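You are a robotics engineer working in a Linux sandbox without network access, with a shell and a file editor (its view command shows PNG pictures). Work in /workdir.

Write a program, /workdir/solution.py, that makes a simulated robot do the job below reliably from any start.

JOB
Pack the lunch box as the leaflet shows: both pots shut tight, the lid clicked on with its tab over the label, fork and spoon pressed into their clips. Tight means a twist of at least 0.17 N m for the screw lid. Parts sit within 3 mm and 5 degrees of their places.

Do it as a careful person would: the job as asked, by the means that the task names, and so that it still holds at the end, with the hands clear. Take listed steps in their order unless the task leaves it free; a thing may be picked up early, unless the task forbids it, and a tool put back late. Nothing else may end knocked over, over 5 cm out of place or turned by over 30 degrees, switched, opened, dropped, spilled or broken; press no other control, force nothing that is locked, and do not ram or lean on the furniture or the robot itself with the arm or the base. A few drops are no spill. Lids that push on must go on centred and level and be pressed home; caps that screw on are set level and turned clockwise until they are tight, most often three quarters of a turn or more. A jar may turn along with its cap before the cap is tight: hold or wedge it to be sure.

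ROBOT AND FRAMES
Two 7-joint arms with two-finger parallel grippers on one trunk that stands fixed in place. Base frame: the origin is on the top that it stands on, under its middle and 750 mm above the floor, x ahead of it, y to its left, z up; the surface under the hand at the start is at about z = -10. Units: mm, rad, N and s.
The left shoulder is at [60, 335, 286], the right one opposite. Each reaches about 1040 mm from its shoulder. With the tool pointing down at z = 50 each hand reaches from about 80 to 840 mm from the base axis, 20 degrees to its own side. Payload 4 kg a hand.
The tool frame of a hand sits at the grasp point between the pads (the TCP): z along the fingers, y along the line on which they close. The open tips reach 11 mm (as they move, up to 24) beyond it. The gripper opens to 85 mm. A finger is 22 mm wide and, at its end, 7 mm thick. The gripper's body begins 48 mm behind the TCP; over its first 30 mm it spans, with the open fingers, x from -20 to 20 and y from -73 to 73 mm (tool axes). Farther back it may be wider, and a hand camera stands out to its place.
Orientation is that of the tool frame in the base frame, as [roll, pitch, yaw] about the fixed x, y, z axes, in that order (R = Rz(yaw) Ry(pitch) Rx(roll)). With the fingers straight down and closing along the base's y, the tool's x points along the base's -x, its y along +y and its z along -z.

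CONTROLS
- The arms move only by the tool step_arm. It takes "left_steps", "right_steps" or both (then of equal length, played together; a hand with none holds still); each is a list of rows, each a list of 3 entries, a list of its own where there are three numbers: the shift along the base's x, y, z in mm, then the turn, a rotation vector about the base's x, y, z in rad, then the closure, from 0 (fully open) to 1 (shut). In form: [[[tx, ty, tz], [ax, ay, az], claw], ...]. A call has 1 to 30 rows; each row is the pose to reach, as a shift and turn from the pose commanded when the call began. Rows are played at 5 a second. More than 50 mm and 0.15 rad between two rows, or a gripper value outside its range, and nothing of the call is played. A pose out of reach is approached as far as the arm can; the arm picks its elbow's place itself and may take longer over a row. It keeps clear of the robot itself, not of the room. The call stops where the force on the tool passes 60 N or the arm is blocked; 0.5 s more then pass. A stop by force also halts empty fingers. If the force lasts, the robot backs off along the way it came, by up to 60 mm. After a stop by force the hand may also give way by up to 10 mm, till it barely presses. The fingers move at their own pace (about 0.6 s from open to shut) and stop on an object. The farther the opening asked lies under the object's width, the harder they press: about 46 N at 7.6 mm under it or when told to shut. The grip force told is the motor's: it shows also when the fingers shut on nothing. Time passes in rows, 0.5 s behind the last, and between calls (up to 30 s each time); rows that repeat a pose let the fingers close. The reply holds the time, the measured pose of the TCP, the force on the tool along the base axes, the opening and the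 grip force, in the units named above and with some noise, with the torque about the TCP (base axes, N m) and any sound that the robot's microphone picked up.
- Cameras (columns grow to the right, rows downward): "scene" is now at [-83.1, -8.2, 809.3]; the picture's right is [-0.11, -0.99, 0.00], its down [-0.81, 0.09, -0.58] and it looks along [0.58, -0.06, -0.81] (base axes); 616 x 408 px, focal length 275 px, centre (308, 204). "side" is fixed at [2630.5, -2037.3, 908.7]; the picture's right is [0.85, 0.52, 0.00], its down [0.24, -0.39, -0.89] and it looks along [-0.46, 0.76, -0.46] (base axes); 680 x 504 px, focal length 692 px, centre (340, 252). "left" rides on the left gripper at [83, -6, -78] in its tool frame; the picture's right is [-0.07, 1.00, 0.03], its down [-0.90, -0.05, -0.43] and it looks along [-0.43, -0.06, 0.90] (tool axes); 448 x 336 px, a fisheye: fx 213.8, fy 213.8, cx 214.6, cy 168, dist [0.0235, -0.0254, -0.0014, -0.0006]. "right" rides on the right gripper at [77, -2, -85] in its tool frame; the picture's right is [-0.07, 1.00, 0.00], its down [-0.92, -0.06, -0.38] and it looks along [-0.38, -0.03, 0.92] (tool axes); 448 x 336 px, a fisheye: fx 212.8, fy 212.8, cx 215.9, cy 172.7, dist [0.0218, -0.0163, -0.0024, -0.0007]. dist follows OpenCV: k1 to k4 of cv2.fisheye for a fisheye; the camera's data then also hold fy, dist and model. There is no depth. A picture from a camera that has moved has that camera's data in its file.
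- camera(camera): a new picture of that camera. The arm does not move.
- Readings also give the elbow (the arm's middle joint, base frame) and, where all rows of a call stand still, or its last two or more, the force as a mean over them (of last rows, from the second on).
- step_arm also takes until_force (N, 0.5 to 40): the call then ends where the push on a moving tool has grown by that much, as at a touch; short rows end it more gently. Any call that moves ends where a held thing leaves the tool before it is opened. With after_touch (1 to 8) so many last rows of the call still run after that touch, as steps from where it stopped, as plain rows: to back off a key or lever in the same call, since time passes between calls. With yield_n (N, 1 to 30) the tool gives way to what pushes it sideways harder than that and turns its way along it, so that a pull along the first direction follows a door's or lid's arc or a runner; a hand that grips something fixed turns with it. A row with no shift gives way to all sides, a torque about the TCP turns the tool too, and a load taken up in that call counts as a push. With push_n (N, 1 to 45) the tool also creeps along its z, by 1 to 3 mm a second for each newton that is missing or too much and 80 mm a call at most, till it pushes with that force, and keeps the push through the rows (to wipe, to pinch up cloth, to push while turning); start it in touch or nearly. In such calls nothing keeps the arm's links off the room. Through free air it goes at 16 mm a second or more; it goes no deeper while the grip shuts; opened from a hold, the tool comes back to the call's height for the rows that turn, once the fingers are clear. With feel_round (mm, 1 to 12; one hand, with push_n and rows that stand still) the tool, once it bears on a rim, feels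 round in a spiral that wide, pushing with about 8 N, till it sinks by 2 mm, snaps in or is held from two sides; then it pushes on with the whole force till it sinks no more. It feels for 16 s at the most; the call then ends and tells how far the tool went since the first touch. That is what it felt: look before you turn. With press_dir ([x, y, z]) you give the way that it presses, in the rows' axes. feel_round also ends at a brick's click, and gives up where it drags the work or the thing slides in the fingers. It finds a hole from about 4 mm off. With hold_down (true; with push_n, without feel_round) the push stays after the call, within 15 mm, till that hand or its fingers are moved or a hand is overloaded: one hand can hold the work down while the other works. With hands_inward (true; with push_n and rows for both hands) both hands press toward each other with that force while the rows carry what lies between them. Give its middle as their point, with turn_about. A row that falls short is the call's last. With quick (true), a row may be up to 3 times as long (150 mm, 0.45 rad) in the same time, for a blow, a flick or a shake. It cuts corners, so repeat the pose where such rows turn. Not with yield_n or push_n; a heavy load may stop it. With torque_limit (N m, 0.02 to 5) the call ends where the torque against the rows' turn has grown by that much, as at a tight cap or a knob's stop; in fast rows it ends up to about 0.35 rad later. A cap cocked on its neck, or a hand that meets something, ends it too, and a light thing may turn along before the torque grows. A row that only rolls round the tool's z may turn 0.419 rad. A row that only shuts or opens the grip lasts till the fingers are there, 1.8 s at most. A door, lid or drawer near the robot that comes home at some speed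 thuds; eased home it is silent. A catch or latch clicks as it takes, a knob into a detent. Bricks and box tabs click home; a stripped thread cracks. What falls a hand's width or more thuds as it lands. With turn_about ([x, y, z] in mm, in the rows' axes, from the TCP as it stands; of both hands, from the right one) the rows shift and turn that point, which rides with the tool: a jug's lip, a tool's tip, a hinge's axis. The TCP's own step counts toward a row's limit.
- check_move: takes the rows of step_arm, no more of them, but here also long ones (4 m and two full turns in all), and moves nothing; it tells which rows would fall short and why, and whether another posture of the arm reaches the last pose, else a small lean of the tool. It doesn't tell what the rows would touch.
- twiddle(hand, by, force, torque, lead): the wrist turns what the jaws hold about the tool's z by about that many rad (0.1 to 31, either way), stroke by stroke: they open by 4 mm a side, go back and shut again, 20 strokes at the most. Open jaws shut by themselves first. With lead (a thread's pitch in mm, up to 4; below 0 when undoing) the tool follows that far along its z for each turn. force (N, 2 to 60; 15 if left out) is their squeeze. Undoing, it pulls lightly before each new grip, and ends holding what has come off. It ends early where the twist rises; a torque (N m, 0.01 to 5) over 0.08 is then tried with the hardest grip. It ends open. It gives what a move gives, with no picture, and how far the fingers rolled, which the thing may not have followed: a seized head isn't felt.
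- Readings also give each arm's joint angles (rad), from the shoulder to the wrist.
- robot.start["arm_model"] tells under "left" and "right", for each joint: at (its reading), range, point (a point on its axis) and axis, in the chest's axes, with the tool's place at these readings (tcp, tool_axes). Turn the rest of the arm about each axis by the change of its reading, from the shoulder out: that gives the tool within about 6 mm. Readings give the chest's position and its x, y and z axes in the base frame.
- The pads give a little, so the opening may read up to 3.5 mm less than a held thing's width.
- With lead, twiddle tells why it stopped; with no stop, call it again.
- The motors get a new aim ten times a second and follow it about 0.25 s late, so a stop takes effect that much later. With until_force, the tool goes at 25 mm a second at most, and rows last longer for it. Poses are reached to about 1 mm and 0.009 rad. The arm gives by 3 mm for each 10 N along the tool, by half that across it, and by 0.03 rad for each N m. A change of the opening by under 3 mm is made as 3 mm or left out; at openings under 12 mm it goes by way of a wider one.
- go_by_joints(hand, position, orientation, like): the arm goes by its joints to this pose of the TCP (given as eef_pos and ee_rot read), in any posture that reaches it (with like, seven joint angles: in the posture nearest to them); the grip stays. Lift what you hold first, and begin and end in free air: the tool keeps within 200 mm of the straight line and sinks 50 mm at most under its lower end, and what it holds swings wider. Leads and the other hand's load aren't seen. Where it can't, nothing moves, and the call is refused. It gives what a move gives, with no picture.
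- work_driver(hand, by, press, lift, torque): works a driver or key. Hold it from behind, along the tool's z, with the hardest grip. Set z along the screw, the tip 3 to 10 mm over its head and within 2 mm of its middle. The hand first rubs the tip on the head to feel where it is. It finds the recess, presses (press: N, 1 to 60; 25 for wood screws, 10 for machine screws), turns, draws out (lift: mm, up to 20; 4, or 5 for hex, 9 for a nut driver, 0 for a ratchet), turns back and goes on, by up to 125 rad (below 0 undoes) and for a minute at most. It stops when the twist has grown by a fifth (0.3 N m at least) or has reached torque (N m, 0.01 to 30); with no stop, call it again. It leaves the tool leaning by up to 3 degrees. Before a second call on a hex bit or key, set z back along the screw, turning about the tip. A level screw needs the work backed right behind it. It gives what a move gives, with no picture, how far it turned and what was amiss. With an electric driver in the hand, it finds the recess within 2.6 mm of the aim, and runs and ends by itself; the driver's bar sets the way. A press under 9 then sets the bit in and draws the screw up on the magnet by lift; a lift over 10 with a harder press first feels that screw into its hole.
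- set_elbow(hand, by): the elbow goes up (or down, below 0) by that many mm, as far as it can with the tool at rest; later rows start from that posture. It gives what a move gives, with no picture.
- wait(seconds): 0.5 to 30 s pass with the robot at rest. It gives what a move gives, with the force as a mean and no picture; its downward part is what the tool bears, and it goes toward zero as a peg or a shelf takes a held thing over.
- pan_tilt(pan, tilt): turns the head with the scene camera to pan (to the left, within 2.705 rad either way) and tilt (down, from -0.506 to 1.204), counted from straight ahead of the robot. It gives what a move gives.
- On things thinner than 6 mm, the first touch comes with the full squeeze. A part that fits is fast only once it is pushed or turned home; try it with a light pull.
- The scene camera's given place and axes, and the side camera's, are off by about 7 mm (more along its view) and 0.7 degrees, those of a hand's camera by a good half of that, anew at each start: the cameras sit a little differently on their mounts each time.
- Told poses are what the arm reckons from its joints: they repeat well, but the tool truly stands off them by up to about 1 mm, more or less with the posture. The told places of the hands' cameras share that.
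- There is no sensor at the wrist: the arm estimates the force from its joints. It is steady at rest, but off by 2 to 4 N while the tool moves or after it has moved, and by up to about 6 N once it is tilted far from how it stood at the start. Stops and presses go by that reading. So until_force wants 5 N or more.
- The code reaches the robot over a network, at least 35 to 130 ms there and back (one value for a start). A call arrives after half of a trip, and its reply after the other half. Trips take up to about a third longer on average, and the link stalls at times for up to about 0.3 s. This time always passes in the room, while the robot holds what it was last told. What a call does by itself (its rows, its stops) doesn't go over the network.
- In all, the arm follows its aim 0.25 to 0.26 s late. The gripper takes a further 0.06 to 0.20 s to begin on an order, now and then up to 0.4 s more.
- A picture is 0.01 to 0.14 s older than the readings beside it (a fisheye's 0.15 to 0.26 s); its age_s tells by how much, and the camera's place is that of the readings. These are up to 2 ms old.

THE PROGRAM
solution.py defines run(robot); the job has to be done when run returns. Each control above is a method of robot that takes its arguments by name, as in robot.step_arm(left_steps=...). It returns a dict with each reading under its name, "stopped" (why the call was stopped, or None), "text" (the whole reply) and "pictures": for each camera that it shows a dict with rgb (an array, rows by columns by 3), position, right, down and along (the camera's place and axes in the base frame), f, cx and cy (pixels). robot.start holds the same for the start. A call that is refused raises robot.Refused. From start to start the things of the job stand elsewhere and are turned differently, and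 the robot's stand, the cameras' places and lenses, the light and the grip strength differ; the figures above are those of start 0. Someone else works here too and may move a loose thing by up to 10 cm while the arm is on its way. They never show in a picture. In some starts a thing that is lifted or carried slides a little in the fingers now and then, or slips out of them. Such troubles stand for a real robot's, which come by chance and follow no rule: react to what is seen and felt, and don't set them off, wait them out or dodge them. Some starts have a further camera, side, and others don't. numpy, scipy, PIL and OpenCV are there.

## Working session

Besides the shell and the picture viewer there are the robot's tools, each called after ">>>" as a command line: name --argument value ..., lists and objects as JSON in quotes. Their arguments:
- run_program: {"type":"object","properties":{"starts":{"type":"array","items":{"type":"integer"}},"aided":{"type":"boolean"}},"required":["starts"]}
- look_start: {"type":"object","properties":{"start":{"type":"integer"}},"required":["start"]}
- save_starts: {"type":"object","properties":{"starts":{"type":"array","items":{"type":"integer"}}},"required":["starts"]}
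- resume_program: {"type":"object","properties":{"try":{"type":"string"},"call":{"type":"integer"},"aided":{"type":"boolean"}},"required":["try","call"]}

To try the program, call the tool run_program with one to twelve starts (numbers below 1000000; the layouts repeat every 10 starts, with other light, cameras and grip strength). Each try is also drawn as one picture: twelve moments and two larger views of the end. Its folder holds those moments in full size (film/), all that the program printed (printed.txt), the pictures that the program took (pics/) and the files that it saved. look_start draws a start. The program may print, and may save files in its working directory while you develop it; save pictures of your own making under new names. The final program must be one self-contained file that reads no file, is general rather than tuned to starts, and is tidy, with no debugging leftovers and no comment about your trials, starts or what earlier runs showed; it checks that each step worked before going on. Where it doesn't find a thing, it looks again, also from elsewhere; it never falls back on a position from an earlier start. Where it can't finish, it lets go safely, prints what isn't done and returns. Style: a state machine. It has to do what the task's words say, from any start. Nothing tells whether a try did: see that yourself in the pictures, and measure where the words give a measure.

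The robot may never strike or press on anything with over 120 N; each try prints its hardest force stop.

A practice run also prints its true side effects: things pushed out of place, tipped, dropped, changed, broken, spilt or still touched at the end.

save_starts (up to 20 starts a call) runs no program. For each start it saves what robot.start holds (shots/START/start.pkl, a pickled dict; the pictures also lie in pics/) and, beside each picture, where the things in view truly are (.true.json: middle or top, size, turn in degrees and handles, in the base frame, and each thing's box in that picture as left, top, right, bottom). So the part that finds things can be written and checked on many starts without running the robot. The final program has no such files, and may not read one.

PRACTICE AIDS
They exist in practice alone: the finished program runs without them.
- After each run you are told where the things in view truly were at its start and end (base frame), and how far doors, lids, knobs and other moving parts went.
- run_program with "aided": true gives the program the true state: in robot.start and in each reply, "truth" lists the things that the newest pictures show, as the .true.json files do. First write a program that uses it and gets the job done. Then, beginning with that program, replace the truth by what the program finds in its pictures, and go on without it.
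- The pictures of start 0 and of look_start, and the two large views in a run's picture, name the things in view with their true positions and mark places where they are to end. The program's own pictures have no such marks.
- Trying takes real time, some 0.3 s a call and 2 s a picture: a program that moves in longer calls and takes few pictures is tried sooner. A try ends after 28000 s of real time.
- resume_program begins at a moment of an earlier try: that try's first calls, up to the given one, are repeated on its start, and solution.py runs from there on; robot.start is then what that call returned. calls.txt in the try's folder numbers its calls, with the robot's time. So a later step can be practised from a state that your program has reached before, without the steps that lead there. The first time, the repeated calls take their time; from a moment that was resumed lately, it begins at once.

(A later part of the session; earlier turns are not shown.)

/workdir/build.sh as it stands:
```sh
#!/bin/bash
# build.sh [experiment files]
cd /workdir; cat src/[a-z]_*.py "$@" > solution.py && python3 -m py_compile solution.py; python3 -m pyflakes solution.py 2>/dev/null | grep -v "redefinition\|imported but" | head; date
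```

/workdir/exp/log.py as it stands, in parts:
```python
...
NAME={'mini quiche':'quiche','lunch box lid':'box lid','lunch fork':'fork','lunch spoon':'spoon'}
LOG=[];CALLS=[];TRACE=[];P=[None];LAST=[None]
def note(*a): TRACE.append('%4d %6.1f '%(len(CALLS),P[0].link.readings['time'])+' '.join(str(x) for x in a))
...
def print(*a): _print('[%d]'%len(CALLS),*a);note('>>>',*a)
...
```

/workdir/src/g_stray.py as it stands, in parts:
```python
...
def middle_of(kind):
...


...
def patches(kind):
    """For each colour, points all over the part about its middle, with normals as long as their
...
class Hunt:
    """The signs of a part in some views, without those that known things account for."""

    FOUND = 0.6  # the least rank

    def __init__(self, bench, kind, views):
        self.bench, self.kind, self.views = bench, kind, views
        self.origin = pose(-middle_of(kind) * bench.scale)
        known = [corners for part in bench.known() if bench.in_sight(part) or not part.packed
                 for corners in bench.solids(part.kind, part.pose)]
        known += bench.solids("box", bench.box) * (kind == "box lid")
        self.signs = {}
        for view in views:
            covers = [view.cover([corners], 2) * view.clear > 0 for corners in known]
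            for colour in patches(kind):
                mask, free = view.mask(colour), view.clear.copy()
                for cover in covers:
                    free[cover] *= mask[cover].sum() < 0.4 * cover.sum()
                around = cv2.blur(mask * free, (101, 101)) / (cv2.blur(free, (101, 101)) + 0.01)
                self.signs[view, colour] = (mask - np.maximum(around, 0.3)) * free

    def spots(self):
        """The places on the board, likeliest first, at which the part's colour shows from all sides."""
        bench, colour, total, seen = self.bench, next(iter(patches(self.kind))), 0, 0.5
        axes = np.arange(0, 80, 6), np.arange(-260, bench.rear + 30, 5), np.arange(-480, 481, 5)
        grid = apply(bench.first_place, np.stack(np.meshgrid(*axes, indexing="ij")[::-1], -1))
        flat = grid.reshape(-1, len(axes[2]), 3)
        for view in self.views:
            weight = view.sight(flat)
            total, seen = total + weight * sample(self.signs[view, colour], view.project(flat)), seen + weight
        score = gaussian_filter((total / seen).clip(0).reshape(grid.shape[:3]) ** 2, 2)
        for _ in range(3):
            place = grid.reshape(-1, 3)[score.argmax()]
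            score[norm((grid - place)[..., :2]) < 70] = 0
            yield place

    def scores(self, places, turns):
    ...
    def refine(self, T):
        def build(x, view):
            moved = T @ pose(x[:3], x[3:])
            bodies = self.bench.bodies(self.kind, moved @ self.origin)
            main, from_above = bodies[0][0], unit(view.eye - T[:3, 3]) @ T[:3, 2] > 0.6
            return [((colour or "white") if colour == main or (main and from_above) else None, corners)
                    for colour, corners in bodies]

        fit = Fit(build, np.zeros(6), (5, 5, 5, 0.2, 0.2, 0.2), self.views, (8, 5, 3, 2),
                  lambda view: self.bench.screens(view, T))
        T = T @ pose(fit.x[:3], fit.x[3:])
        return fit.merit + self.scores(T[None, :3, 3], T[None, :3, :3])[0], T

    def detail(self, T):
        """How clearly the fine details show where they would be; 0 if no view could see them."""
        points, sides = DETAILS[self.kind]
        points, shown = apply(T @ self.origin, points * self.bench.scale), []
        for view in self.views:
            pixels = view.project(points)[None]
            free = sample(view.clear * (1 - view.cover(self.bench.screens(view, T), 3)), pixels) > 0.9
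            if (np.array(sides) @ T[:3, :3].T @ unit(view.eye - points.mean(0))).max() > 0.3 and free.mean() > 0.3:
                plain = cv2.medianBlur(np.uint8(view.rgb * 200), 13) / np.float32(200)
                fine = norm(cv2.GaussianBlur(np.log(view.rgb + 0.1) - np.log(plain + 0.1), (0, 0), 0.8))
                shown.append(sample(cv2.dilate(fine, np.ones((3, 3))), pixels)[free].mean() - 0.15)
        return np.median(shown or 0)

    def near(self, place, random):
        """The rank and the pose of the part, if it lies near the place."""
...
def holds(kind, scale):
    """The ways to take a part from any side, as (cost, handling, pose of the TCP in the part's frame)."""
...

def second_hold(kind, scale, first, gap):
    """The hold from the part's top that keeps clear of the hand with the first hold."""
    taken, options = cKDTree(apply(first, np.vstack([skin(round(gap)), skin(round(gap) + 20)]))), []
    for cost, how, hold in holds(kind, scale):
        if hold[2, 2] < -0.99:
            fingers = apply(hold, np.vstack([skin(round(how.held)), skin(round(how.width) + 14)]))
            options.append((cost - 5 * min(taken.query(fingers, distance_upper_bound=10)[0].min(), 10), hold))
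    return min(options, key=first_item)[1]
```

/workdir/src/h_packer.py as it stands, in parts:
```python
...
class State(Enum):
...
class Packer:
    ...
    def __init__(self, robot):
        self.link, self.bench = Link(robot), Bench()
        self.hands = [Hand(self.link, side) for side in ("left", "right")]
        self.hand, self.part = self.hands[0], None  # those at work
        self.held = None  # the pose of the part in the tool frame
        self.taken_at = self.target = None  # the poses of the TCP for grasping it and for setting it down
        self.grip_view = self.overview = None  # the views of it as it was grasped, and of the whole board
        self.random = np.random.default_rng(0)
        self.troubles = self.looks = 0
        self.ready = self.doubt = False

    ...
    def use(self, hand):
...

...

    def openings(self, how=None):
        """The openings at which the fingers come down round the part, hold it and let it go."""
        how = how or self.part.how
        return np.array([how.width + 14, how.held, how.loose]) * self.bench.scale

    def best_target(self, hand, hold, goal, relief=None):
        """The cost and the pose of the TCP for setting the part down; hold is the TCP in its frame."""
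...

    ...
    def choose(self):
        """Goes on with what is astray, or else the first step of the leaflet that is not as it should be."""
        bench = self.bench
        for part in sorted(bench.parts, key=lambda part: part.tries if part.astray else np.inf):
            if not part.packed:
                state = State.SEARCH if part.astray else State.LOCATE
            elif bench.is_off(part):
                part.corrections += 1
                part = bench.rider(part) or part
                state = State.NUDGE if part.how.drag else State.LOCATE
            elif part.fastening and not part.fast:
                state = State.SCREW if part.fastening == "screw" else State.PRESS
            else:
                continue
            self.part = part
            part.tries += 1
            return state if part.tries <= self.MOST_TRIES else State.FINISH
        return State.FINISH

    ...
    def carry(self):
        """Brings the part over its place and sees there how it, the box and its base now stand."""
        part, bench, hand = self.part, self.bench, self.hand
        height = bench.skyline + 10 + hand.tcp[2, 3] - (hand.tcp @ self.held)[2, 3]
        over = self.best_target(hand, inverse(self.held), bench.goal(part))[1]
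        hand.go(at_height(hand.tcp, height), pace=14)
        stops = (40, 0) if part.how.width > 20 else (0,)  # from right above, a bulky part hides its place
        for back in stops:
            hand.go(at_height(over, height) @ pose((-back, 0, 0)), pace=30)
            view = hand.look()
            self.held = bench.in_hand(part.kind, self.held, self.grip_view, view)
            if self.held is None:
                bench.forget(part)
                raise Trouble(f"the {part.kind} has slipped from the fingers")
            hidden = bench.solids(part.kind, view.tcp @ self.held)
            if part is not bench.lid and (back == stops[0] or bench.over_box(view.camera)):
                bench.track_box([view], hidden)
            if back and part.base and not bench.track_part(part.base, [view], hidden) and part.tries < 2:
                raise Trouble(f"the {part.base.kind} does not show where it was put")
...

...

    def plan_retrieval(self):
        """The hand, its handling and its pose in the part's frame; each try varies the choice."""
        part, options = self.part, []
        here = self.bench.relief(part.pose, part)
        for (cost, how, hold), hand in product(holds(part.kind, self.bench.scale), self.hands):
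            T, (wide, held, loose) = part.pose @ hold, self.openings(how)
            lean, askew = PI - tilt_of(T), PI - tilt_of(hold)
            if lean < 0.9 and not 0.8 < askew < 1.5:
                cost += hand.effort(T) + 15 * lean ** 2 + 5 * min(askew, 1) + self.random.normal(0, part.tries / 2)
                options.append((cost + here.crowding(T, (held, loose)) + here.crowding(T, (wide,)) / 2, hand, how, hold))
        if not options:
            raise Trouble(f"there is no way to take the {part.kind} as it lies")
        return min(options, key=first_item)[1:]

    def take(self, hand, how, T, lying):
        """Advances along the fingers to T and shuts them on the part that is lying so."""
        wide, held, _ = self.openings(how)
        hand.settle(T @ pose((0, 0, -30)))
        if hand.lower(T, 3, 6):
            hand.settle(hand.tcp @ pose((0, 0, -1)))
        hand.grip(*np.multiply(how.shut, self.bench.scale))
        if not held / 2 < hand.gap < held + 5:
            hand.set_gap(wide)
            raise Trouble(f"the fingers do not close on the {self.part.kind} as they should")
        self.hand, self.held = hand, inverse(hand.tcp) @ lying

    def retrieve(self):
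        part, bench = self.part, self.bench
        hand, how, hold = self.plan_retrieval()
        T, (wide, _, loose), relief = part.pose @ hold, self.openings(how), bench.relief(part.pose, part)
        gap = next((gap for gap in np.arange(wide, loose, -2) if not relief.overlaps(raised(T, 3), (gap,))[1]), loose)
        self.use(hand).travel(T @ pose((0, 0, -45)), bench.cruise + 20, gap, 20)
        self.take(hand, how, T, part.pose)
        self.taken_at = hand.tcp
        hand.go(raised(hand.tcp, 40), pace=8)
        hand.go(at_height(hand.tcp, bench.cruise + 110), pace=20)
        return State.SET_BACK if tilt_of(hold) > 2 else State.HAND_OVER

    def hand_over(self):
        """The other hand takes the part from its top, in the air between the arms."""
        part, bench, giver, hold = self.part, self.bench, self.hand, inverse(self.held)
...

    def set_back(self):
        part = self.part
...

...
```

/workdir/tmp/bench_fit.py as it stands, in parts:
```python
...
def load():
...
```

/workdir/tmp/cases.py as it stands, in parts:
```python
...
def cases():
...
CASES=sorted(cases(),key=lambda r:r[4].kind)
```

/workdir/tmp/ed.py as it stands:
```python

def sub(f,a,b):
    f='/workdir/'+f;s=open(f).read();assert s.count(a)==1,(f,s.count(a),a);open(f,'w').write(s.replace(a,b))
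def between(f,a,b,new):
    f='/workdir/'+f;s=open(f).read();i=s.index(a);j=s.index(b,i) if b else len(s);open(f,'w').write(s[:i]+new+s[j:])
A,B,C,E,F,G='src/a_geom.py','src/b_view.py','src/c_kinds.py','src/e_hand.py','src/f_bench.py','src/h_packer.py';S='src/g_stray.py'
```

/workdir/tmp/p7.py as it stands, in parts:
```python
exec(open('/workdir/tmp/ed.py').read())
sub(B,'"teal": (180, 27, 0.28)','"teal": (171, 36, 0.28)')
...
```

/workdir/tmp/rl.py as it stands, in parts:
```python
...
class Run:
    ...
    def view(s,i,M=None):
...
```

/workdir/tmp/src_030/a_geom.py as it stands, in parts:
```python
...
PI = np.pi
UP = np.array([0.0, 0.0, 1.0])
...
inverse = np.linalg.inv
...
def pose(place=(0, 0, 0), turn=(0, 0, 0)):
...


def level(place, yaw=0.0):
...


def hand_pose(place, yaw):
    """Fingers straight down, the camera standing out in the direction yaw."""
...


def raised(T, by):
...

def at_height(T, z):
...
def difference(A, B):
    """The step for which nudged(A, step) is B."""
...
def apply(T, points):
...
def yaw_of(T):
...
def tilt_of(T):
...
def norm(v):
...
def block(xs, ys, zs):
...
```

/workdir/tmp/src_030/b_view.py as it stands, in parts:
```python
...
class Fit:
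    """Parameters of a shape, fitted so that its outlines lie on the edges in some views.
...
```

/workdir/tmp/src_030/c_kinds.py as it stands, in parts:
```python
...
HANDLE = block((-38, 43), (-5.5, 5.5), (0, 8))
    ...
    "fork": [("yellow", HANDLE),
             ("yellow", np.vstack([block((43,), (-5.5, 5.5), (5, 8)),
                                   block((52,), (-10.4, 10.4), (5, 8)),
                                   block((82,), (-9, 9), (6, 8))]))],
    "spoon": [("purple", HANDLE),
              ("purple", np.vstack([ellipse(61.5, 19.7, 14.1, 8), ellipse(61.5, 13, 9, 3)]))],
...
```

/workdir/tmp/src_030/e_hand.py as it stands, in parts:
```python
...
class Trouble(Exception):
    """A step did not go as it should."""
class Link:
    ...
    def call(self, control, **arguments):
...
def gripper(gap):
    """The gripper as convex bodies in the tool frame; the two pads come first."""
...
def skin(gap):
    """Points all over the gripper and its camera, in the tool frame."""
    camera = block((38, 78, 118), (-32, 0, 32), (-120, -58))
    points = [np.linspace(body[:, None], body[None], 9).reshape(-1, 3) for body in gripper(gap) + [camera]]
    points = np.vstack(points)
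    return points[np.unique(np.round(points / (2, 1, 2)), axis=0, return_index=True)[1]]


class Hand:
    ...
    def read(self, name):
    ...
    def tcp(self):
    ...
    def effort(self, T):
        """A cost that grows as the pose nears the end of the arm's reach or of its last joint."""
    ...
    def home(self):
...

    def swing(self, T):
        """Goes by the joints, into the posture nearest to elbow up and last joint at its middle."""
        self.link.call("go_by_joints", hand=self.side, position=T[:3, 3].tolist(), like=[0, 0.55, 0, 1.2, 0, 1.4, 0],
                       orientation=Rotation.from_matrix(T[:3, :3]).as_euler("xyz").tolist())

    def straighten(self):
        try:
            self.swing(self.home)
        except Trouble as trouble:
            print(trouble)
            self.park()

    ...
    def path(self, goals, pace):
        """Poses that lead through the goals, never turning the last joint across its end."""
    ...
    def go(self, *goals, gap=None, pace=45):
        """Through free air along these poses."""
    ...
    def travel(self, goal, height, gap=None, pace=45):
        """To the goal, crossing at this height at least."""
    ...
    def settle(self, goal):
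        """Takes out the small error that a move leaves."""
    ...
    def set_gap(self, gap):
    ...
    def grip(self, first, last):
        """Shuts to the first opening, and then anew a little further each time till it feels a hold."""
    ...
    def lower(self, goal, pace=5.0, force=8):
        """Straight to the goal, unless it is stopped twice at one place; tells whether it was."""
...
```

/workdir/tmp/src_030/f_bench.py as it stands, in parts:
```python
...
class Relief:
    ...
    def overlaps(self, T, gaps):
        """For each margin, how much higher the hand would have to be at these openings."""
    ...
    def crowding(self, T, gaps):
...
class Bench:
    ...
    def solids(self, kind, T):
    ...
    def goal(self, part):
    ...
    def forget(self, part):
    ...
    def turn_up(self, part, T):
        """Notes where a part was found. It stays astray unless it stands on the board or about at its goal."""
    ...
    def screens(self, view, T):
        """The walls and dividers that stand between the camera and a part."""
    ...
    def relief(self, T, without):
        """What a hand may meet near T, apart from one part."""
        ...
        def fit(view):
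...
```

View /workdir/tmp/m.png

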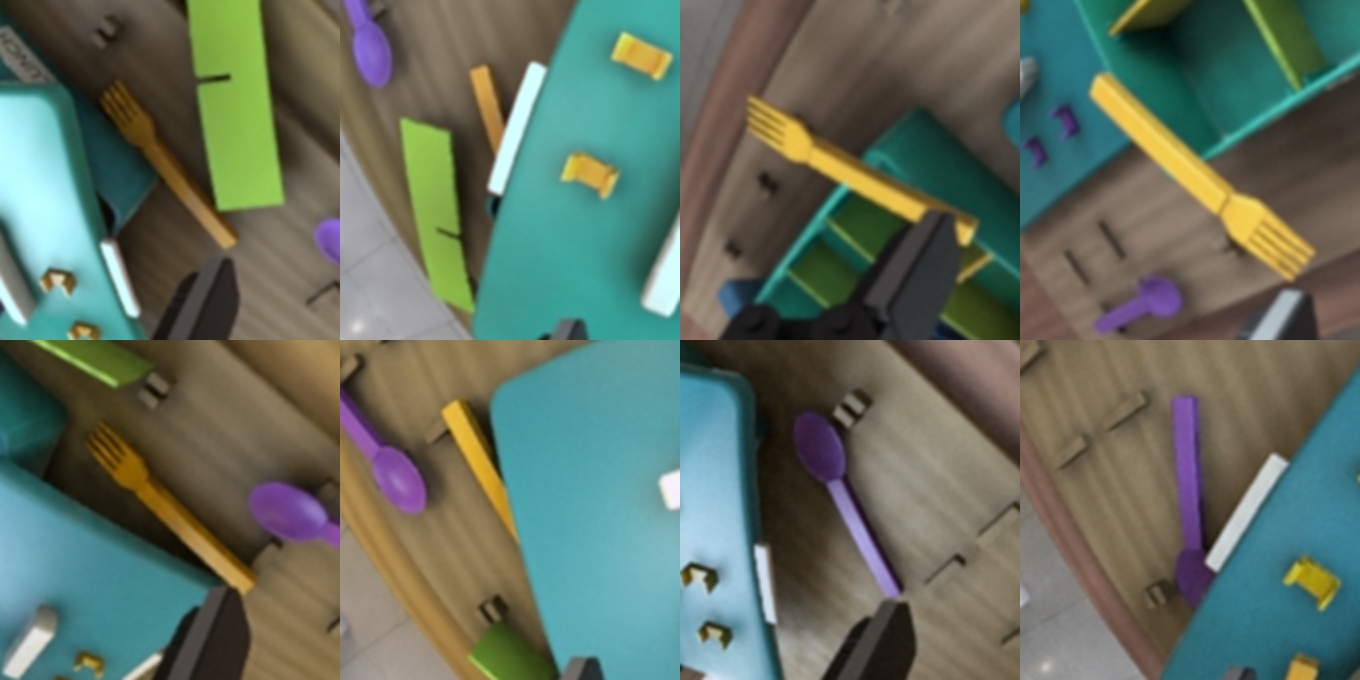

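```bash
cd /workdir && cat > tmp/y4.py <<'E'
exec(open('/workdir/tmp/cases.py').read())
for n in (21,22,24,25,26,27):
    name,R,i,b,p,t=CASES[n];V=[R.view(j) for j in range(i,i+8)];H=Hunt(b,p.kind,V);rng=np.random.default_rng(0)
    r,T=H.near(np.array(t['centre']),rng)
    if (T[2,2]>0)!=(t['tilt']<90): T=T@pose((0,0,8*b.scale),(PI,0,0))
    def build(x,v):
        z=x[6:8];head=np.vstack([block((43,), (-5.5, 5.5), z),block((52,), (-10.4, 10.4), z),block((82,), (-9, 9), z)])
        return [('yellow',apply(T@pose(x[:3],x[3:6]),c*b.scale)) for c in (HANDLE,head)]
    f=Fit(build,[0,0,0,0,0,0,2.5,5.5],[3,3,3,.1,.1,.1,2,2],V,(4,3,2,2),lambda v:b.screens(v,T));print(n,f.merit,f.x)
E
python3 tmp/y4.py
```

```text
21 0.8434670116429496 [-0.12  0.03 -0.51 -0.    0.04 -0.    2.54  5.85]
22 0.6305637982195845 [-0.06  0.08  0.11  0.   -0.    0.   -0.58  7.22]
24 0.9450431034482759 [-0.54  0.17 -0.1   0.07  0.03  0.    1.17  6.38]
25 0.9683673469387755 [-0.31  0.07 -0.2   0.02  0.03 -0.    1.83  6.39]
26 0.9812080536912752 [-0.18  0.16 -0.42  0.03  0.03  0.    2.36  6.11]
27 0.9488859764089121 [-0.16 -0.02 -0.58 -0.01  0.03  0.    2.3   5.38]
```

```bash
cd /workdir && cat > tmp/e.py <<'E'
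exec(open('/workdir/tmp/ed.py').read())
between(C,'''             ("yellow", np.vstack([block((43,)''','''    "spoon":''','''             ("yellow", np.vstack([block((x,), (-y, y), (2.2, 5.8)) for x, y in ((43, 5.5), (52, 10.4), (82, 9))]))],
''')
sub(S,"return fit.merit + self.scores(T[None, :3, 3], T[None, :3, :3])[0], T","return fit.merit + self.scores(T[None, :3, 3], T[None, :3, :3])[0] + 0.02 * T[2, 2], T")
E
python3 tmp/e.py; ALL=1 python3 tmp/x4.py
```

```text
0 bakin r1.70 e2 1/1 | 1 bakin r1.13 e48 4/76 BAD | 2 bakin r1.09 e1 3/6 | 3 box l r1.49 e4 17/17 | 4 box l r1.56 e5 16/16 | 5 box l r1.47 e5 6/6 | 6 box l r1.59 e3 12/13 | 7 box l r1.58 e5 19/19 | 8 box l r1.41 e4 6/7 | 9 cleme r1.62 e2 2/0 d0.16/0.00 | 10 cleme r1.21 e1 88/91 d0.02/-0.05 | 11 cleme r1.61 e1 1/0 d0.30/0.00 | 12 dip p r1.27 e1 82/83 | 13 dip p r1.46 e1 83/83 | 14 dip p r1.38 e1 82/83 | 15 dip p r1.27 e0 83/83 | 16 dip p r1.39 e1 84/83 | 17 dip p r1.09 e1 85/83 | 18 dip p r1.14 e1 83/83 | 19 dip p r1.50 e1 83/84 | 20 dip p r1.46 e1 83/83 | 21 fork r1.50 e1 6/5 | 22 fork r1.12 e1 1/180 BAD | 23 fork r0.82 e71 15/97 BAD | 24 fork r1.51 e1 6/6 | 25 fork r1.73 e1 0/0 | 26 fork r1.68 e1 36/37 | 27 fork r1.70 e1 7/7 | 28 ice p r1.58 e1 64/65 d0.11/0.00 | 29 ice p r1.74 e1 8/9 d0.11/0.00 | 30 ice p r0.83 e1 3/3 d-0.00/0.00 | 31 long  r0.47 e17 111/0 d-0.04/-0.05 BAD | 32 long  r1.93 e1 90/91 d1.10/-0.14 | 33 long  r1.26 e1 0/0 d0.48/0.08 | 34 long  r1.19 e1 0/0 d0.46/0.01 | 35 long  r1.29 e1 0/0 d0.42/0.05 | 36 long  r0.90 e1 4/5 d0.48/0.09 | 37 quich r1.23 e1 75/75 | 38 quich r1.67 e1 0/0 | 39 quich r1.35 e0 0/0 | 40 raisi r1.34 e1 83/83 | 41 raisi r1.23 e1 178/180 | 42 raisi r1.51 e1 135/137 | 43 raisi r1.46 e1 83/84 | 44 raisi r1.19 e0 83/83 | 45 raisi r1.28 e1 49/50 | 46 screw r1.87 e2 178/180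 d0.21/0.00 | 47 screw r1.88 e1 0/0 d0.00/-0.08 | 48 screw r1.64 e1 1/0 d0.00/-0.07 | 49 short r1.92 e1 96/96 d0.37/-0.13 | 50 short r1.12 e1 179/0 d0.68/0.46 BAD | 51 short r1.93 e0 93/93 d1.35/-0.13 | 52 short r1.97 e1 89/90 d0.75/-0.12 | 53 short r1.97 e1 89/90 d0.40/-0.12 | 54 snap  r1.74 e1 178/180 d0.15/0.00 | 55 snap  r1.44 e0 22/21 d0.00/-0.07 | 56 snap  r1.56 e1 10/0 d0.00/-0.07 BAD | 57 snap  r1.83 e0 18/18 d0.00/-0.08 | 58 snap  r1.94 e1 10/12 d0.00/-0.11 | 59 snap  r1.92 e1 0/0 d0.00/-0.09 | 60 snap  r1.50 e2 178/180 d0.21/0.00 | 61 snap  r1.61 e1 53/53 d0.00/-0.08 | 62 snap  r1.56 e1 58/58 d0.00/-0.05 | 63 spoon r1.62 e1 16/17 | 64 spoon r1.52 e1 33/32 | 65 spoon r0.42 e5 100/0 BAD | 66 spoon r1.67 e1 12/12 | 67 spoon r1.63 e1 26/27 | 68 spoon r1.51 e1 5/0 2.5s 7 bad
```

View /workdir/tmp/m.png

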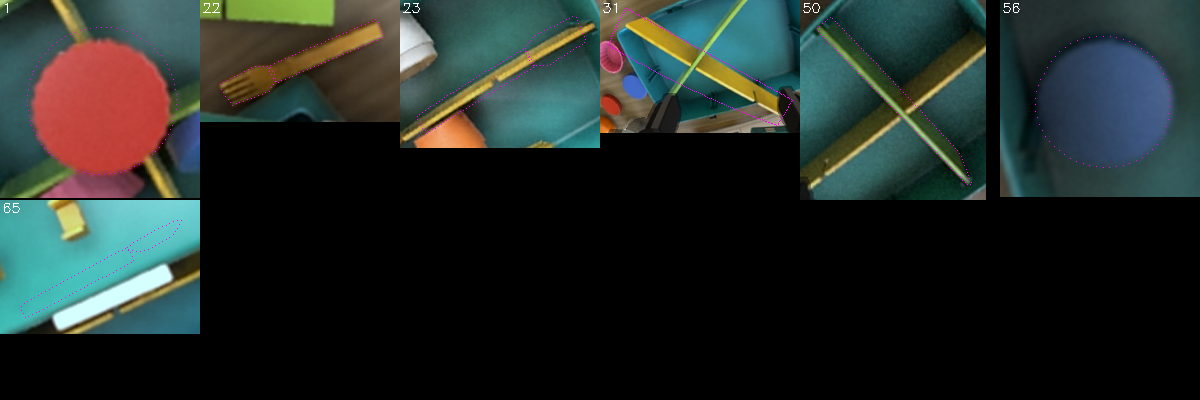

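```bash
cd /workdir && cat > tmp/e.py <<'E'
exec(open('/workdir/tmp/ed.py').read())
sub(S,"return np.median(shown or 0)","return min(np.median(shown or 0), 0.25)")
sub(S,"FOUND = 0.6 ","FOUND = 0.75 ")
between(S,'''def second_hold(''',None,'''def stands_free(hold, gap):
    """Whether a part that is held so can be set down upright."""
    return apply(hold, skin(round(gap)))[:, 2].min() > -1


def second_holds(kind, scale, first, gap):
    """The (cost, hold) from the part's top that keep clear of the hand with the first hold."""
    taken = cKDTree(apply(first, np.vstack([skin(round(gap)), skin(round(gap) + 10)])))
    for cost, how, hold in holds(kind, scale):
        if hold[2, 2] < -0.99 and stands_free(hold, how.held):
            fingers = apply(hold, np.vstack([skin(round(how.held)), skin(round(how.width) + 14)]))
            room = min(taken.query(fingers, distance_upper_bound=10)[0].min(), 10)
            if room > 2:
                yield cost - 3 * room, hold
''')
sub(G,'''        self.held = None  # the pose of the part in the tool frame
''','''        self.how = self.held = None  # the way the part is handled, and its pose in the tool frame
''')
sub(G,"how = how or self.part.how","how = how or self.how")
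sub(G,"            self.part = part\n","            self.part, self.how = part, part.how\n")
between(G,'''    def plan_retrieval(self):''','''    def set_back(self):''','''    def plan_retrieval(self):
        """The hand, its handling and its pose in the part's frame; each try varies the choice."""
        part, scale, options = self.part, self.bench.scale, []
        here = self.bench.relief(part.pose, part)
        for cost, how, hold in holds(part.kind, scale):
            T, (wide, held, loose) = part.pose @ hold, self.openings(how)
            lean, askew = PI - tilt_of(T), PI - tilt_of(hold)
            if lean < 0.95:
                cost += 15 * lean ** 2 + 5 * min(askew, 1) + 12 * (not stands_free(hold, held))
                cost += here.crowding(T, (held, loose)) + here.crowding(T, (wide,)) / 2
                options += [(cost + hand.effort(T) + self.random.normal(0, part.tries / 2), hand, how, hold)
                            for hand in self.hands]
        for _, hand, how, hold in sorted(options, key=first_item)[:60]:
            if stands_free(hold, how.held * scale) or any(second_holds(part.kind, scale, hold, how.held * scale)):
                return hand, how, hold
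        raise Trouble(f"there is no way to take the {part.kind} as it lies")

    def take(self, hand, how, lying, hold):
        """Advances along the fingers and shuts them on the part that is lying so."""
        (wide, held, _), T = self.openings(how), lying @ hold
        hand.settle(T @ pose((0, 0, -30)))
        if hand.lower(T, 3, 6):
            hand.settle(hand.tcp @ pose((0, 0, -1)))
        hand.grip(*np.multiply(how.shut, self.bench.scale))
        if not (held / 2 < hand.gap < held + 5 and hand.squeeze > 0.8):
            hand.set_gap(min(hand.gap + 12, wide))
            raise Trouble(f"the fingers do not close on the {self.part.kind} as they should")
        self.hand, self.how, self.held = hand, how, inverse(hand.tcp) @ lying

    def retrieve(self):
        part, bench = self.part, self.bench
        hand, how, hold = self.plan_retrieval()
        T, (wide, held, loose), relief = part.pose @ hold, self.openings(how), bench.relief(part.pose, part)
        gap = next((gap for gap in np.arange(wide, loose, -2) if not relief.overlaps(raised(T, 3), (gap,))[1]), loose)
        self.use(hand).travel(T @ pose((0, 0, -45)), bench.cruise + 20, gap, 20)
        self.take(hand, how, part.pose, hold)
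        self.taken_at = hand.tcp
        hand.go(raised(hand.tcp, 40), pace=8)
        hand.go(at_height(hand.tcp, bench.cruise + 110), pace=20)
        if hand.squeeze < 0.5 or hand.gap < held / 2:
            self.lose()
        return State.SET_BACK if stands_free(hold, held) else State.HAND_OVER

    def hand_over(self):
        """The other hand takes the part from its top, in the air between the arms."""
        part, bench, giver, first = self.part, self.bench, self.hand, inverse(self.held)
        taker, back = next(hand for hand in self.hands if hand is not giver), pose((0, 0, -70))
        lean = (PI - tilt_of(first)) / 2
        wanted = [(0, -hand.sign * np.sin(lean), -np.cos(lean)) for hand in (giver, taker)] + [(1, 0, 1)]
        turn = Rotation.align_vectors(wanted, [first[:3, 2], -UP, first[:3, 0]], (1, 1, 0.02))[0].as_rotvec()
        meetings = [level((520, 0, bench.ground + 330), yaw) @ pose(turn=turn) for yaw in (-0.4, 0, 0.4)]
        options = [(cost + giver.effort(T @ first) + taker.effort(T @ hold), T, hold)
                   for cost, hold in second_holds(part.kind, bench.scale, first, giver.gap) for T in meetings]
        if not options:
            raise Trouble(f"there is no room for a second hand on the {part.kind}")
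        _, meeting, second = min(options, key=first_item)
        try:
            taker.go(meeting @ second @ back @ back, gap=self.openings(part.how)[0])
            giver.go(meeting @ first @ back, meeting @ first, pace=25)
            giver.settle(meeting @ first)
            self.take(taker, part.how, meeting, second)
            self.taken_at = self.best_target(taker, second, part.home)[1]
            giver.set_gap(giver.gap + 10)
        finally:
            for hand in (giver, taker):
                hand.go(hand.tcp @ back, pace=10)
            self.use(self.hand)
        return State.SET_BACK

''')
sub(G,'''            if self.held is None:
                bench.forget(part)
                raise Trouble(f"the {part.kind} has slipped from the fingers")
''','''            if self.held is None:
                self.lose()
''')
sub(G,'''    def openings(self''','''    def lose(self):
        self.held = None
        self.bench.forget(self.part)
        raise Trouble(f"the {self.part.kind} has slipped from the fingers")

    def openings(self''')
sub(E,'''    def swing(self, T):
        """Goes by the joints, into the posture nearest to elbow up and last joint at its middle."""
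        self.link.call("go_by_joints", hand=self.side, position=T[:3, 3].tolist(), like=[0, 0.55, 0, 1.2, 0, 1.4, 0],
                       orientation=Rotation.from_matrix(T[:3, :3]).as_euler("xyz").tolist())

    def straighten(self):
        try:
            self.swing(self.home)
''','''    def straighten(self):
        """Goes home by the joints, into the posture nearest to elbow up and last joint at its middle."""
        try:
            self.link.call("go_by_joints", hand=self.side, position=self.home[:3, 3].tolist(),
                           orientation=[PI, 0.0, float(yaw_of(self.home))], like=[0, 0.55, 0, 1.2, 0, 1.4, 0])
''')
E
python3 tmp/e.py; cat > tmp/x5.py <<'E'
exec(open('/workdir/tmp/cases.py').read())
st=pickle.load(open('/workdir/shots/0/start.pkl','rb'))
class Rb: start=st
def job(n):
    name,R,i,b,p,t=CASES[n];rng=np.random.default_rng(n);t0=time.time()
    S=list(Hunt(b,p.kind,[R.view(j) for j in range(i-8,i)]).spots());k=int(np.argmin([norm(s[:2]-t['centre'][:2]) for s in S]))
    V=[R.view(j) for j in range(i,i+8)];H=Hunt(b,p.kind,V)
    rank,T=H.near(S[k],rng);C=T@inverse(H.origin)
    if abs(np.degrees(tilt_of(T))-t['tilt'])>12 or norm(C[:3,3]-t['centre'])>6: return '%d %s BAD s%d r%.2f e%.0f'%(n,p.kind[:5],norm(S[k][:2]-t['centre'][:2]),rank,norm(C[:3,3]-t['centre']))
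    pk=Packer(Rb());pk.bench=b;pk.part=p;p.tries=0;b.turn_up(p,T)
    if not p.astray: return '%d %s %s'%(n,p.kind[:5],'packed' if p.packed else 'stands')
    t0=time.time()
    try: hand,how,hold=pk.plan_retrieval()
    except Trouble: return '%d %s NOWAY'%(n,p.kind[:5])
    G=T@hold;ov=b.relief(T,p).overlaps(G,pk.openings(how)[1:])
    return '%d %s t%d l%d a%d w%d ov%.0f %s %.0fs'%(n,p.kind[:5],t['tilt'],np.degrees(PI-tilt_of(G)),np.degrees(PI-tilt_of(hold)),how.width,ov[0],'' if stands_free(hold,how.held*b.scale) else 'HO',time.time()-t0)
with Pool(2) as pool: print(' | '.join(pool.map(job,[int(a) for a in sys.argv[1:]] or range(len(CASES)),1)))
E
python3 tmp/x5.py
```

```text
0 bakin stands | 1 bakin BAD s12 r1.14 e48 | 2 bakin stands | 3 box l stands | 4 box l stands | 5 box l BAD s102 r0.31 e92 | 6 box l stands | 7 box l stands | 8 box l stands | 9 cleme stands | 10 cleme stands | 11 cleme packed | 12 dip p stands | 13 dip p stands | 14 dip p stands | 15 dip p stands | 16 dip p stands | 17 dip p stands | 18 dip p stands | 19 dip p stands | 20 dip p stands | 21 fork stands | 22 fork BAD s45 r1.13 e1 | 23 fork BAD s22 r0.93 e59 | 24 fork stands | 25 fork stands | 26 fork stands | 27 fork stands | 28 ice p stands | 29 ice p stands | 30 ice p stands | 31 long  stands | 32 long  stands | 33 long  packed | 34 long  packed | 35 long  packed | 36 long  BAD s266 r0.36 e355 | 37 quich stands | 38 quich stands | 39 quich stands | 40 raisi stands | 41 raisi stands | 42 raisi stands | 43 raisi stands | 44 raisi stands | 45 raisi stands | 46 screw stands | 47 screw stands | 48 screw stands | 49 short stands | 50 short packed | 51 short stands | 52 short stands | 53 short stands | 54 snap  stands | 55 snap  stands | 56 snap  stands | 57 snap  stands | 58 snap  stands | 59 snap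  stands | 60 snap  stands | 61 snap  stands | 62 snap  stands | 63 spoon stands | 64 spoon stands | 65 spoon BAD s32 r0.50 e3 | 66 spoon stands | 67 spoon stands | 68 spoon stands
```

```bash
cd /workdir && sed -i 's/p.tries=0;b.turn_up/p.tries=0;p.astray=True;b.turn_up/' tmp/x5.py && cat > tmp/e.py <<'E'
exec(open('/workdir/tmp/ed.py').read())
sub(S,'''        known += bench.solids("box", bench.box) * (kind == "box lid")\n''','')
E
python3 tmp/e.py; python3 tmp/x5.py
```

```text
0 bakin stands | 1 bakin BAD s12 r1.14 e48 | 2 bakin t6 l3 a0 w53 ov0  1s | 3 box l t17 l17 a0 w13 ov0  0s | 4 box l BAD s188 r0.18 e80 | 5 box l t6 l6 a0 w13 ov0  0s | 6 box l t13 l12 a0 w13 ov0  0s | 7 box l BAD s183 r0.26 e125 | 8 box l BAD s116 r1.00 e20 | 9 cleme stands | 10 cleme t91 l15 a89 w50 ov6 HO 1s | 11 cleme packed | 12 dip p t83 l11 a74 w44 ov0  1s | 13 dip p t83 l7 a90 w44 ov0 HO 1s | 14 dip p t83 l7 a90 w44 ov0 HO 1s | 15 dip p t83 l8 a74 w44 ov0  1s | 16 dip p t83 l10 a74 w44 ov0  1s | 17 dip p t83 l23 a74 w44 ov0  1s | 18 dip p t83 l27 a74 w44 ov14  1s | 19 dip p t84 l9 a74 w44 ov0  1s | 20 dip p t83 l6 a90 w44 ov0 HO 1s | 21 fork t5 l8 a0 w11 ov0  0s | 22 fork BAD s45 r1.13 e1 | 23 fork BAD s22 r0.93 e59 | 24 fork t6 l6 a0 w11 ov0  0s | 25 fork t0 l0 a0 w11 ov0  0s | 26 fork t37 l36 a0 w11 ov0  0s | 27 fork t7 l7 a0 w11 ov0  0s | 28 ice p t65 l38 a89 w51 ov0 HO 0s | 29 ice p t9 l8 a0 w51 ov0  0s | 30 ice p stands | 31 long  t0 l0 a0 w3 ov0  0s | 32 long  t91 l13 a90 w38 ov0 HO 0s | 33 long  packed | 34 long  packed | 35 long  packed | 36 long  BAD s266 r0.36 e355 | 37 quich t75 l5 a74 w47 ov0  1s | 38 quich stands | 39 quich stands | 40 raisi t83 l11 a74 w44 ov0  1s | 41 raisi t180 l43 a135 w44 ov0 HO 1s | 42 raisi t137 l44 a180 w44 ov6 HO 1s | 43 raisi t84 l9 a74 w44 ov0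  1s | 44 raisi t83 l8 a74 w44 ov0  1s | 45 raisi t50 l20 a30 w44 ov0  1s | 46 screw t180 l14 a165 w48 ov0 HO 1s | 47 screw t0 l0 a0 w48 ov0  1s | 48 screw t0 l1 a0 w48 ov29  1s | 49 short t96 l13 a90 w38 ov0 HO 0s | 50 short packed | 51 short t93 l7 a90 w38 ov0 HO 0s | 52 short t90 l0 a90 w38 ov0 HO 0s | 53 short t90 l0 a90 w38 ov1 HO 0s | 54 snap  t180 l14 a165 w48 ov0 HO 1s | 55 snap  t21 l10 a30 w48 ov0  1s | 56 snap  t0 l5 a15 w48 ov0  1s | 57 snap  t18 l4 a14 w48 ov0  1s | 58 snap  t12 l10 a0 w48 ov0  1s | 59 snap  t0 l0 a0 w48 ov0  1s | 60 snap  t180 l2 a180 w48 ov22 HO 1s | 61 snap  t53 l36 a90 w11 ov3 HO 1s | 62 snap  t58 l31 a90 w11 ov0 HO 1s | 63 spoon t17 l16 a0 w11 ov0  0s | 64 spoon t32 l33 a0 w11 ov0  0s | 65 spoon BAD s32 r0.50 e3 | 66 spoon t12 l12 a0 w11 ov0  0s | 67 spoon t27 l26 a0 w11 ov0  0s | 68 spoon stands
```

```bash
cd /workdir && cat > tmp/e.py <<'E'
exec(open('/workdir/tmp/ed.py').read())
sub(S,'''        """The places on the board, likeliest first, at which the part's colour shows from all sides."""
        bench, colour, total, seen = self.bench, next(iter(patches(self.kind))), 0, 0.5
''','''        """The places on the board, likeliest first, at which the part's colour shows from all sides.
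        The lid is told from the box by its clips."""
        bench, total, seen = self.bench, 0, 0.5
        colour = "purple" if self.kind == "box lid" else next(iter(patches(self.kind)))
''')
sub(S,"return apply(hold, skin(round(gap)))[:, 2].min() > -1","return hold[2, 2] < -0.6 and apply(hold, skin(round(gap)))[:, 2].min() > -1")
sub(E,'''    camera = block((38, 78, 118), (-32, 0, 32), (-120, -58))
    points = [np.linspace(body[:, None], body[None], 9).reshape(-1, 3) for body in gripper(gap) + [camera]]
    points = np.vstack(points)
''','''    bodies = gripper(gap) + [block((38, 78, 118), (-32, 0, 32), (-120, -58))]
    points = np.vstack([np.linspace(body[:, None], body[None], 9).reshape(-1, 3) for body in bodies])
''')
E
python3 tmp/e.py; python3 tmp/x5.py 3 4 5 6 7 8 12 13 14 15 16 17 18 19 20 37 40 43 44
```

```text
3 box l t17 l17 a0 w13 ov0  0s | 4 box l t16 l16 a0 w13 ov0  0s | 5 box l t6 l6 a0 w13 ov0  0s | 6 box l t13 l12 a0 w13 ov0  0s | 7 box l t19 l19 a0 w13 ov0  0s | 8 box l t7 l6 a0 w13 ov0  0s | 12 dip p t83 l10 a89 w44 ov0 HO 1s | 13 dip p t83 l7 a90 w44 ov0 HO 1s | 14 dip p t83 l7 a90 w44 ov0 HO 1s | 15 dip p t83 l53 a30 w44 ov0  2s | 16 dip p t83 l7 a89 w44 ov0 HO 2s | 17 dip p t83 l21 a89 w44 ov0 HO 1s | 18 dip p t83 l26 a89 w44 ov13 HO 1s | 19 dip p t84 l8 a89 w44 ov0 HO 1s | 20 dip p t83 l6 a90 w44 ov0 HO 1s | 37 quich t75 l47 a30 w47 ov0  1s | 40 raisi t83 l9 a89 w44 ov0 HO 1s | 43 raisi t84 l8 a90 w44 ov0 HO 1s | 44 raisi t83 l6 a89 w44 ov0 HO 1s
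```

```bash
cd /workdir && cat > exp/drops3.py <<'E'

# recovery test: drop chosen parts once, then let the program go on
_carry=Packer.carry;DROPPED=set()
def carry(self):
    b=self.bench;p=self.part;h=self.hand;k=b.parts.index(p);seed=int(abs(b.first_place[0,3])*1000);rng=np.random.default_rng(seed+k)
    if k not in DROPPED and (k+seed)%EVERY==0:
        DROPPED.add(k);self.state='drop'
        height=b.skyline+10+h.tcp[2,3]-(h.tcp@self.held)[2,3]
        over=at_height(self.best_target(h,inverse(self.held),b.goal(p))[1],height)
        h.go(at_height(h.tcp,height),pace=14);top=h.tcp
        if TILT and k!=13:
            h.go(raised(top,25)@pose(turn=(rng.choice([-1,1])*.6,0,0) if p.how.width<20 else (0,.9,0)));over=pose((over-top)[:3,3])@h.tcp
        poses=h.path([over],30);o=h.tcp;n=max(1,int(len(poses)*rng.uniform(*WHERE)))
        rows=[[list(map(float,s[:3])),list(map(float,s[3:])),float(1-(h.asked if i<n else min(self.openings()[0]+14,85))/85)] for i,s in enumerate([difference(o,T) for T in poses[:n]+[poses[n-1]]*3])]
        self.link.call('step_arm',**{h.side+'_steps':rows[:30]});h.set_gap(h.asked);h.go(hand_pose(h.tcp[:3,3],yaw_of(h.tcp)));note('@ dropped',p.kind)
    return _carry(self)
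Packer.carry=carry
_turn_up=Bench.turn_up
def turn_up(self,p,T):
    _turn_up(self,p,T);C=T@pose(middle_of(p.kind)*self.scale)
    c=[t for l in LOG[-8:] for t in l['truth'] or [] if NAME.get(t['name'],t['name'])==p.kind]
    t=c and min(c,key=lambda t:norm(C[:3,3]-t['centre']))
    note('@ found',p.kind,apply(inverse(self.box),C[:3,3]).round(),'tilt %d'%np.degrees(tilt_of(T)),t and ('true %d e%.0f'%(t['tilt'],norm(C[:3,3]-t['centre']))),'astray'*p.astray,'packed'*bool(p.packed))
Bench.turn_up=turn_up
_plan=Packer.plan_retrieval
def plan(self):
    r=_plan(self);note('@ plan',r[0].side,'w',r[1].width,'lean %d askew %d'%(np.degrees(PI-tilt_of(self.part.pose@r[2])),np.degrees(PI-tilt_of(r[2]))));return r
Packer.plan_retrieval=plan
Packer.MOST_TROUBLES=14
_print=lambda *a:None
EVERY=4;TILT=1;WHERE=(0,.25)
E
./build.sh exp/log.py exp/drops3.py
```

```text
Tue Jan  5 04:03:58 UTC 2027
```

>>> run_program --starts '[62,63]' --aided true

```text
start 62: the program ran to its end; ended at 661 s after 331 calls; force stops 0; side effects: none; picture: runs/031_start62/film.png
truly, at the start (base frame, mm): long divider middle [341.0, -109.0, 22.0], turned -71.0 degrees; short divider middle [592.0, -179.0, 22.0], turned 114.0 degrees; short divider middle [578.0, -9.0, 22.0], turned 118.0 degrees; dip pot middle [311.0, 111.0, 21.0], turned -128.0 degrees; raisin pot middle [321.0, 51.0, 21.0], turned -65.0 degrees; baking cup middle [496.0, 61.0, 14.0], turned 95.0 degrees; mini quiche middle [566.0, 134.0, 16.0], turned 3.0 degrees; baking cup middle [488.0, 145.0, 14.0], turned 95.0 degrees; mini quiche middle [302.0, 204.0, 16.0], turned -97.0 degrees; clementine middle [458.0, 246.0, 23.0], turned -159.0 degrees; ice pack middle [392.0, 232.0, 16.0], turned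 -60.0 degrees; snap lid middle [401.0, 39.0, 9.0], turned 89.0 degrees; screw lid middle [399.0, 124.0, 9.0], turned 136.0 degrees; lunch box lid middle [450.0, -381.0, 18.0], turned -94.0 degrees; lunch fork middle [569.0, -360.0, 14.0], turned -85.0 degrees; lunch spoon middle [609.0, -347.0, 15.0], turned 84.0 degrees
truly, at the end (base frame, mm): long divider middle [465.0, -114.0, 26.0], turned -85.0 degrees; short divider middle [577.0, -171.0, 17.0], turned 107.0 degrees; short divider middle [468.0, -149.0, 26.0], turned -175.0 degrees; dip pot middle [311.0, 111.0, 21.0], turned -128.0 degrees; raisin pot middle [321.0, 51.0, 21.0], turned -65.0 degrees; baking cup middle [496.0, 61.0, 14.0], turned 95.0 degrees; mini quiche middle [566.0, 134.0, 16.0], turned 3.0 degrees; baking cup middle [488.0, 145.0, 14.0], turned 95.0 degrees; mini quiche middle [302.0, 204.0, 16.0], turned -97.0 degrees; clementine middle [458.0, 246.0, 23.0], turned -159.0 degrees; ice pack middle [392.0, 232.0, 16.0], turned -60.0 degrees; snap lid middle [401.0, 39.0, 9.0], turned 89.0 degrees; screw lid middle [399.0, 124.0, 9.0], turned 136.0 degrees; lunch box lid middle [450.0, -381.0, 18.0], turned -94.0 degrees; lunch fork middle [569.0, -360.0, 14.0], turned -85.0 degrees; lunch spoon middle [609.0, -347.0, 15.0], turned 84.0 degrees

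start 63: the program ran to its end; ended at 2182 s after 1281 calls; force stops 0; side effects: lb fork was dropped, not set down; picture: runs/031_start63/film.png
truly, at the start (base frame, mm): long divider middle [348.0, -66.0, 23.0], turned -87.0 degrees; short divider middle [604.0, -157.0, 23.0], turned 109.0 degrees; short divider middle [592.0, 25.0, 23.0], turned 117.0 degrees; dip pot middle [433.0, 273.0, 21.0], turned 133.0 degrees; raisin pot middle [517.0, 298.0, 21.0], turned 26.0 degrees; baking cup middle [512.0, 119.0, 14.0], turned 93.0 degrees; mini quiche middle [360.0, 193.0, 16.0], turned -42.0 degrees; baking cup middle [508.0, 206.0, 14.0], turned 93.0 degrees; mini quiche middle [351.0, 127.0, 16.0], turned 63.0 degrees; clementine middle [349.0, 278.0, 23.0], turned 179.0 degrees; ice pack middle [586.0, 210.0, 16.0], turned 54.0 degrees; snap lid middle [444.0, 188.0, 9.0], turned -160.0 degrees; screw lid middle [414.0, 100.0, 9.0], turned -90.0 degrees; lunch box lid middle [436.0, -345.0, 18.0], turned -91.0 degrees; lunch fork middle [552.0, -339.0, 14.0], turned -95.0 degrees; lunch spoon middle [614.0, -332.0, 15.0], turned 84.0 degrees
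truly, at the end (base frame, mm): long divider middle [466.0, -61.0, 26.0], turned -87.0 degrees; short divider middle [469.0, -98.0, 26.0], turned -177.0 degrees; short divider middle [464.0, -25.0, 26.0], turned -177.0 degrees; dip pot middle [433.0, -138.0, 25.0], turned 102.0 degrees; raisin pot middle [508.0, -133.0, 25.0], turned -157.0 degrees; baking cup middle [427.0, -63.0, 18.0], turned 167.0 degrees; mini quiche middle [504.0, -61.0, 23.0], turned -28.0 degrees; baking cup middle [504.0, -60.0, 18.0], turned 150.0 degrees; mini quiche middle [428.0, -63.0, 23.0], turned 3.0 degrees; clementine middle [424.0, 11.0, 27.0], turned 58.0 degrees; ice pack middle [500.0, 15.0, 20.0], turned -86.0 degrees; snap lid middle [433.0, -138.0, 41.0], turned -161.0 degrees; screw lid middle [508.0, -133.0, 41.0], turned 136.0 degrees; lunch box lid middle [470.0, -62.0, 63.0], turned 93.0 degrees; lunch fork middle [537.0, -324.0, 7.0], turned -93.0 degrees; lunch spoon middle [614.0, -332.0, 15.0], turned 84.0 degrees
```

```bash
cd /workdir && cat > tmp/ev.sh <<'E'
for r in "$@"; do echo "-- $r"; grep -h "@\|>>>\|thud\|crack\|Error" runs/$r/trace.txt | sed 's/^ *\([0-9]*\) *[0-9.]* /\1 /' | cut -c1-130; done
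E
bash tmp/ev.sh 031_start62 031_start63
```

```text
-- 031_start62
157 @ dropped short divider
160 >>> CARRY: the short divider has slipped from the fingers
195 @ found short divider [ -65. -173.   -2.] tilt 106 true 106 e1 astray 
195 @ plan right w 38.0 lean 16 askew 90
203 >>> RETRIEVE: the right arm fell short by 18 mm
248 @ found short divider [ -64. -173.   -2.] tilt 106 true 106 e1 astray 
248 @ plan right w 38.0 lean 16 askew 90
255 >>> RETRIEVE: the right arm fell short by 17 mm
296 @ found short divider [ -64. -173.   -2.] tilt 106 true 105 e1 astray 
296 @ plan right w 38.0 lean 16 askew 90
318 >>> SET_BACK: the left arm fell short by 67 mm
319 >>> RECOVER: the left arm fell short by 74 mm
320 >>> RECOVER: the left arm fell short by 72 mm
321 >>> RECOVER: the left arm fell short by 72 mm
322 >>> RECOVER: the left arm fell short by 70 mm
323 >>> RECOVER: the left arm fell short by 70 mm
324 >>> RECOVER: the left arm fell short by 70 mm
325 >>> RECOVER: the left arm fell short by 69 mm
326 >>> RECOVER: the left arm fell short by 70 mm
327 >>> RECOVER: the left arm fell short by 69 mm
328 >>> RECOVER: the left arm fell short by 69 mm
329 >>> the left arm fell short by 69 mm
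330 >>> the left arm fell short by 19 mm
331    !  heard: thud
331 >>> Not done: short divider, raisin pot, dip pot, screw lid, snap lid, baking cup, baking cup, quiche, quiche, ice pack, cleme
-- 031_start63
159 @ dropped short divider
162 >>> CARRY: the short divider has slipped from the fingers
196 @ found short divider [  67. -122.   11.] tilt 90 true 90 e0 astray 
196 @ plan right w 38.0 lean 7 askew 90
293 @ found short divider [32. -0. 24.] tilt 179 true 0 e68 astray 
293 @ plan left w 3 lean 0 askew 180
301 >>> RETRIEVE: the fingers do not close on the short divider as they should
367 @ found short divider [  75. -134.   20.] tilt 0 true 0 e1  
665 >>> CARRY: the left arm fell short by 8 mm
880 >>> CARRY: the left arm fell short by 13 mm
1087    !  heard: thud
1089 @ dropped fork
1093 >>> CARRY: the fork has slipped from the fingers
1128 @ found fork [-265.  -57.    5.] tilt 1 true 0 e1  
1143 >>> GRASP: the fingers met something on their way down to the fork
1171 >>> GRASP: the fingers met something on their way down to the fork
1202 >>> GRASP: the fingers met something on their way down to the fork
1230 >>> GRASP: the fingers met something on their way down to the fork
1260 >>> GRASP: the fingers met something on their way down to the fork
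1281 >>> Not done: fork, spoon
```

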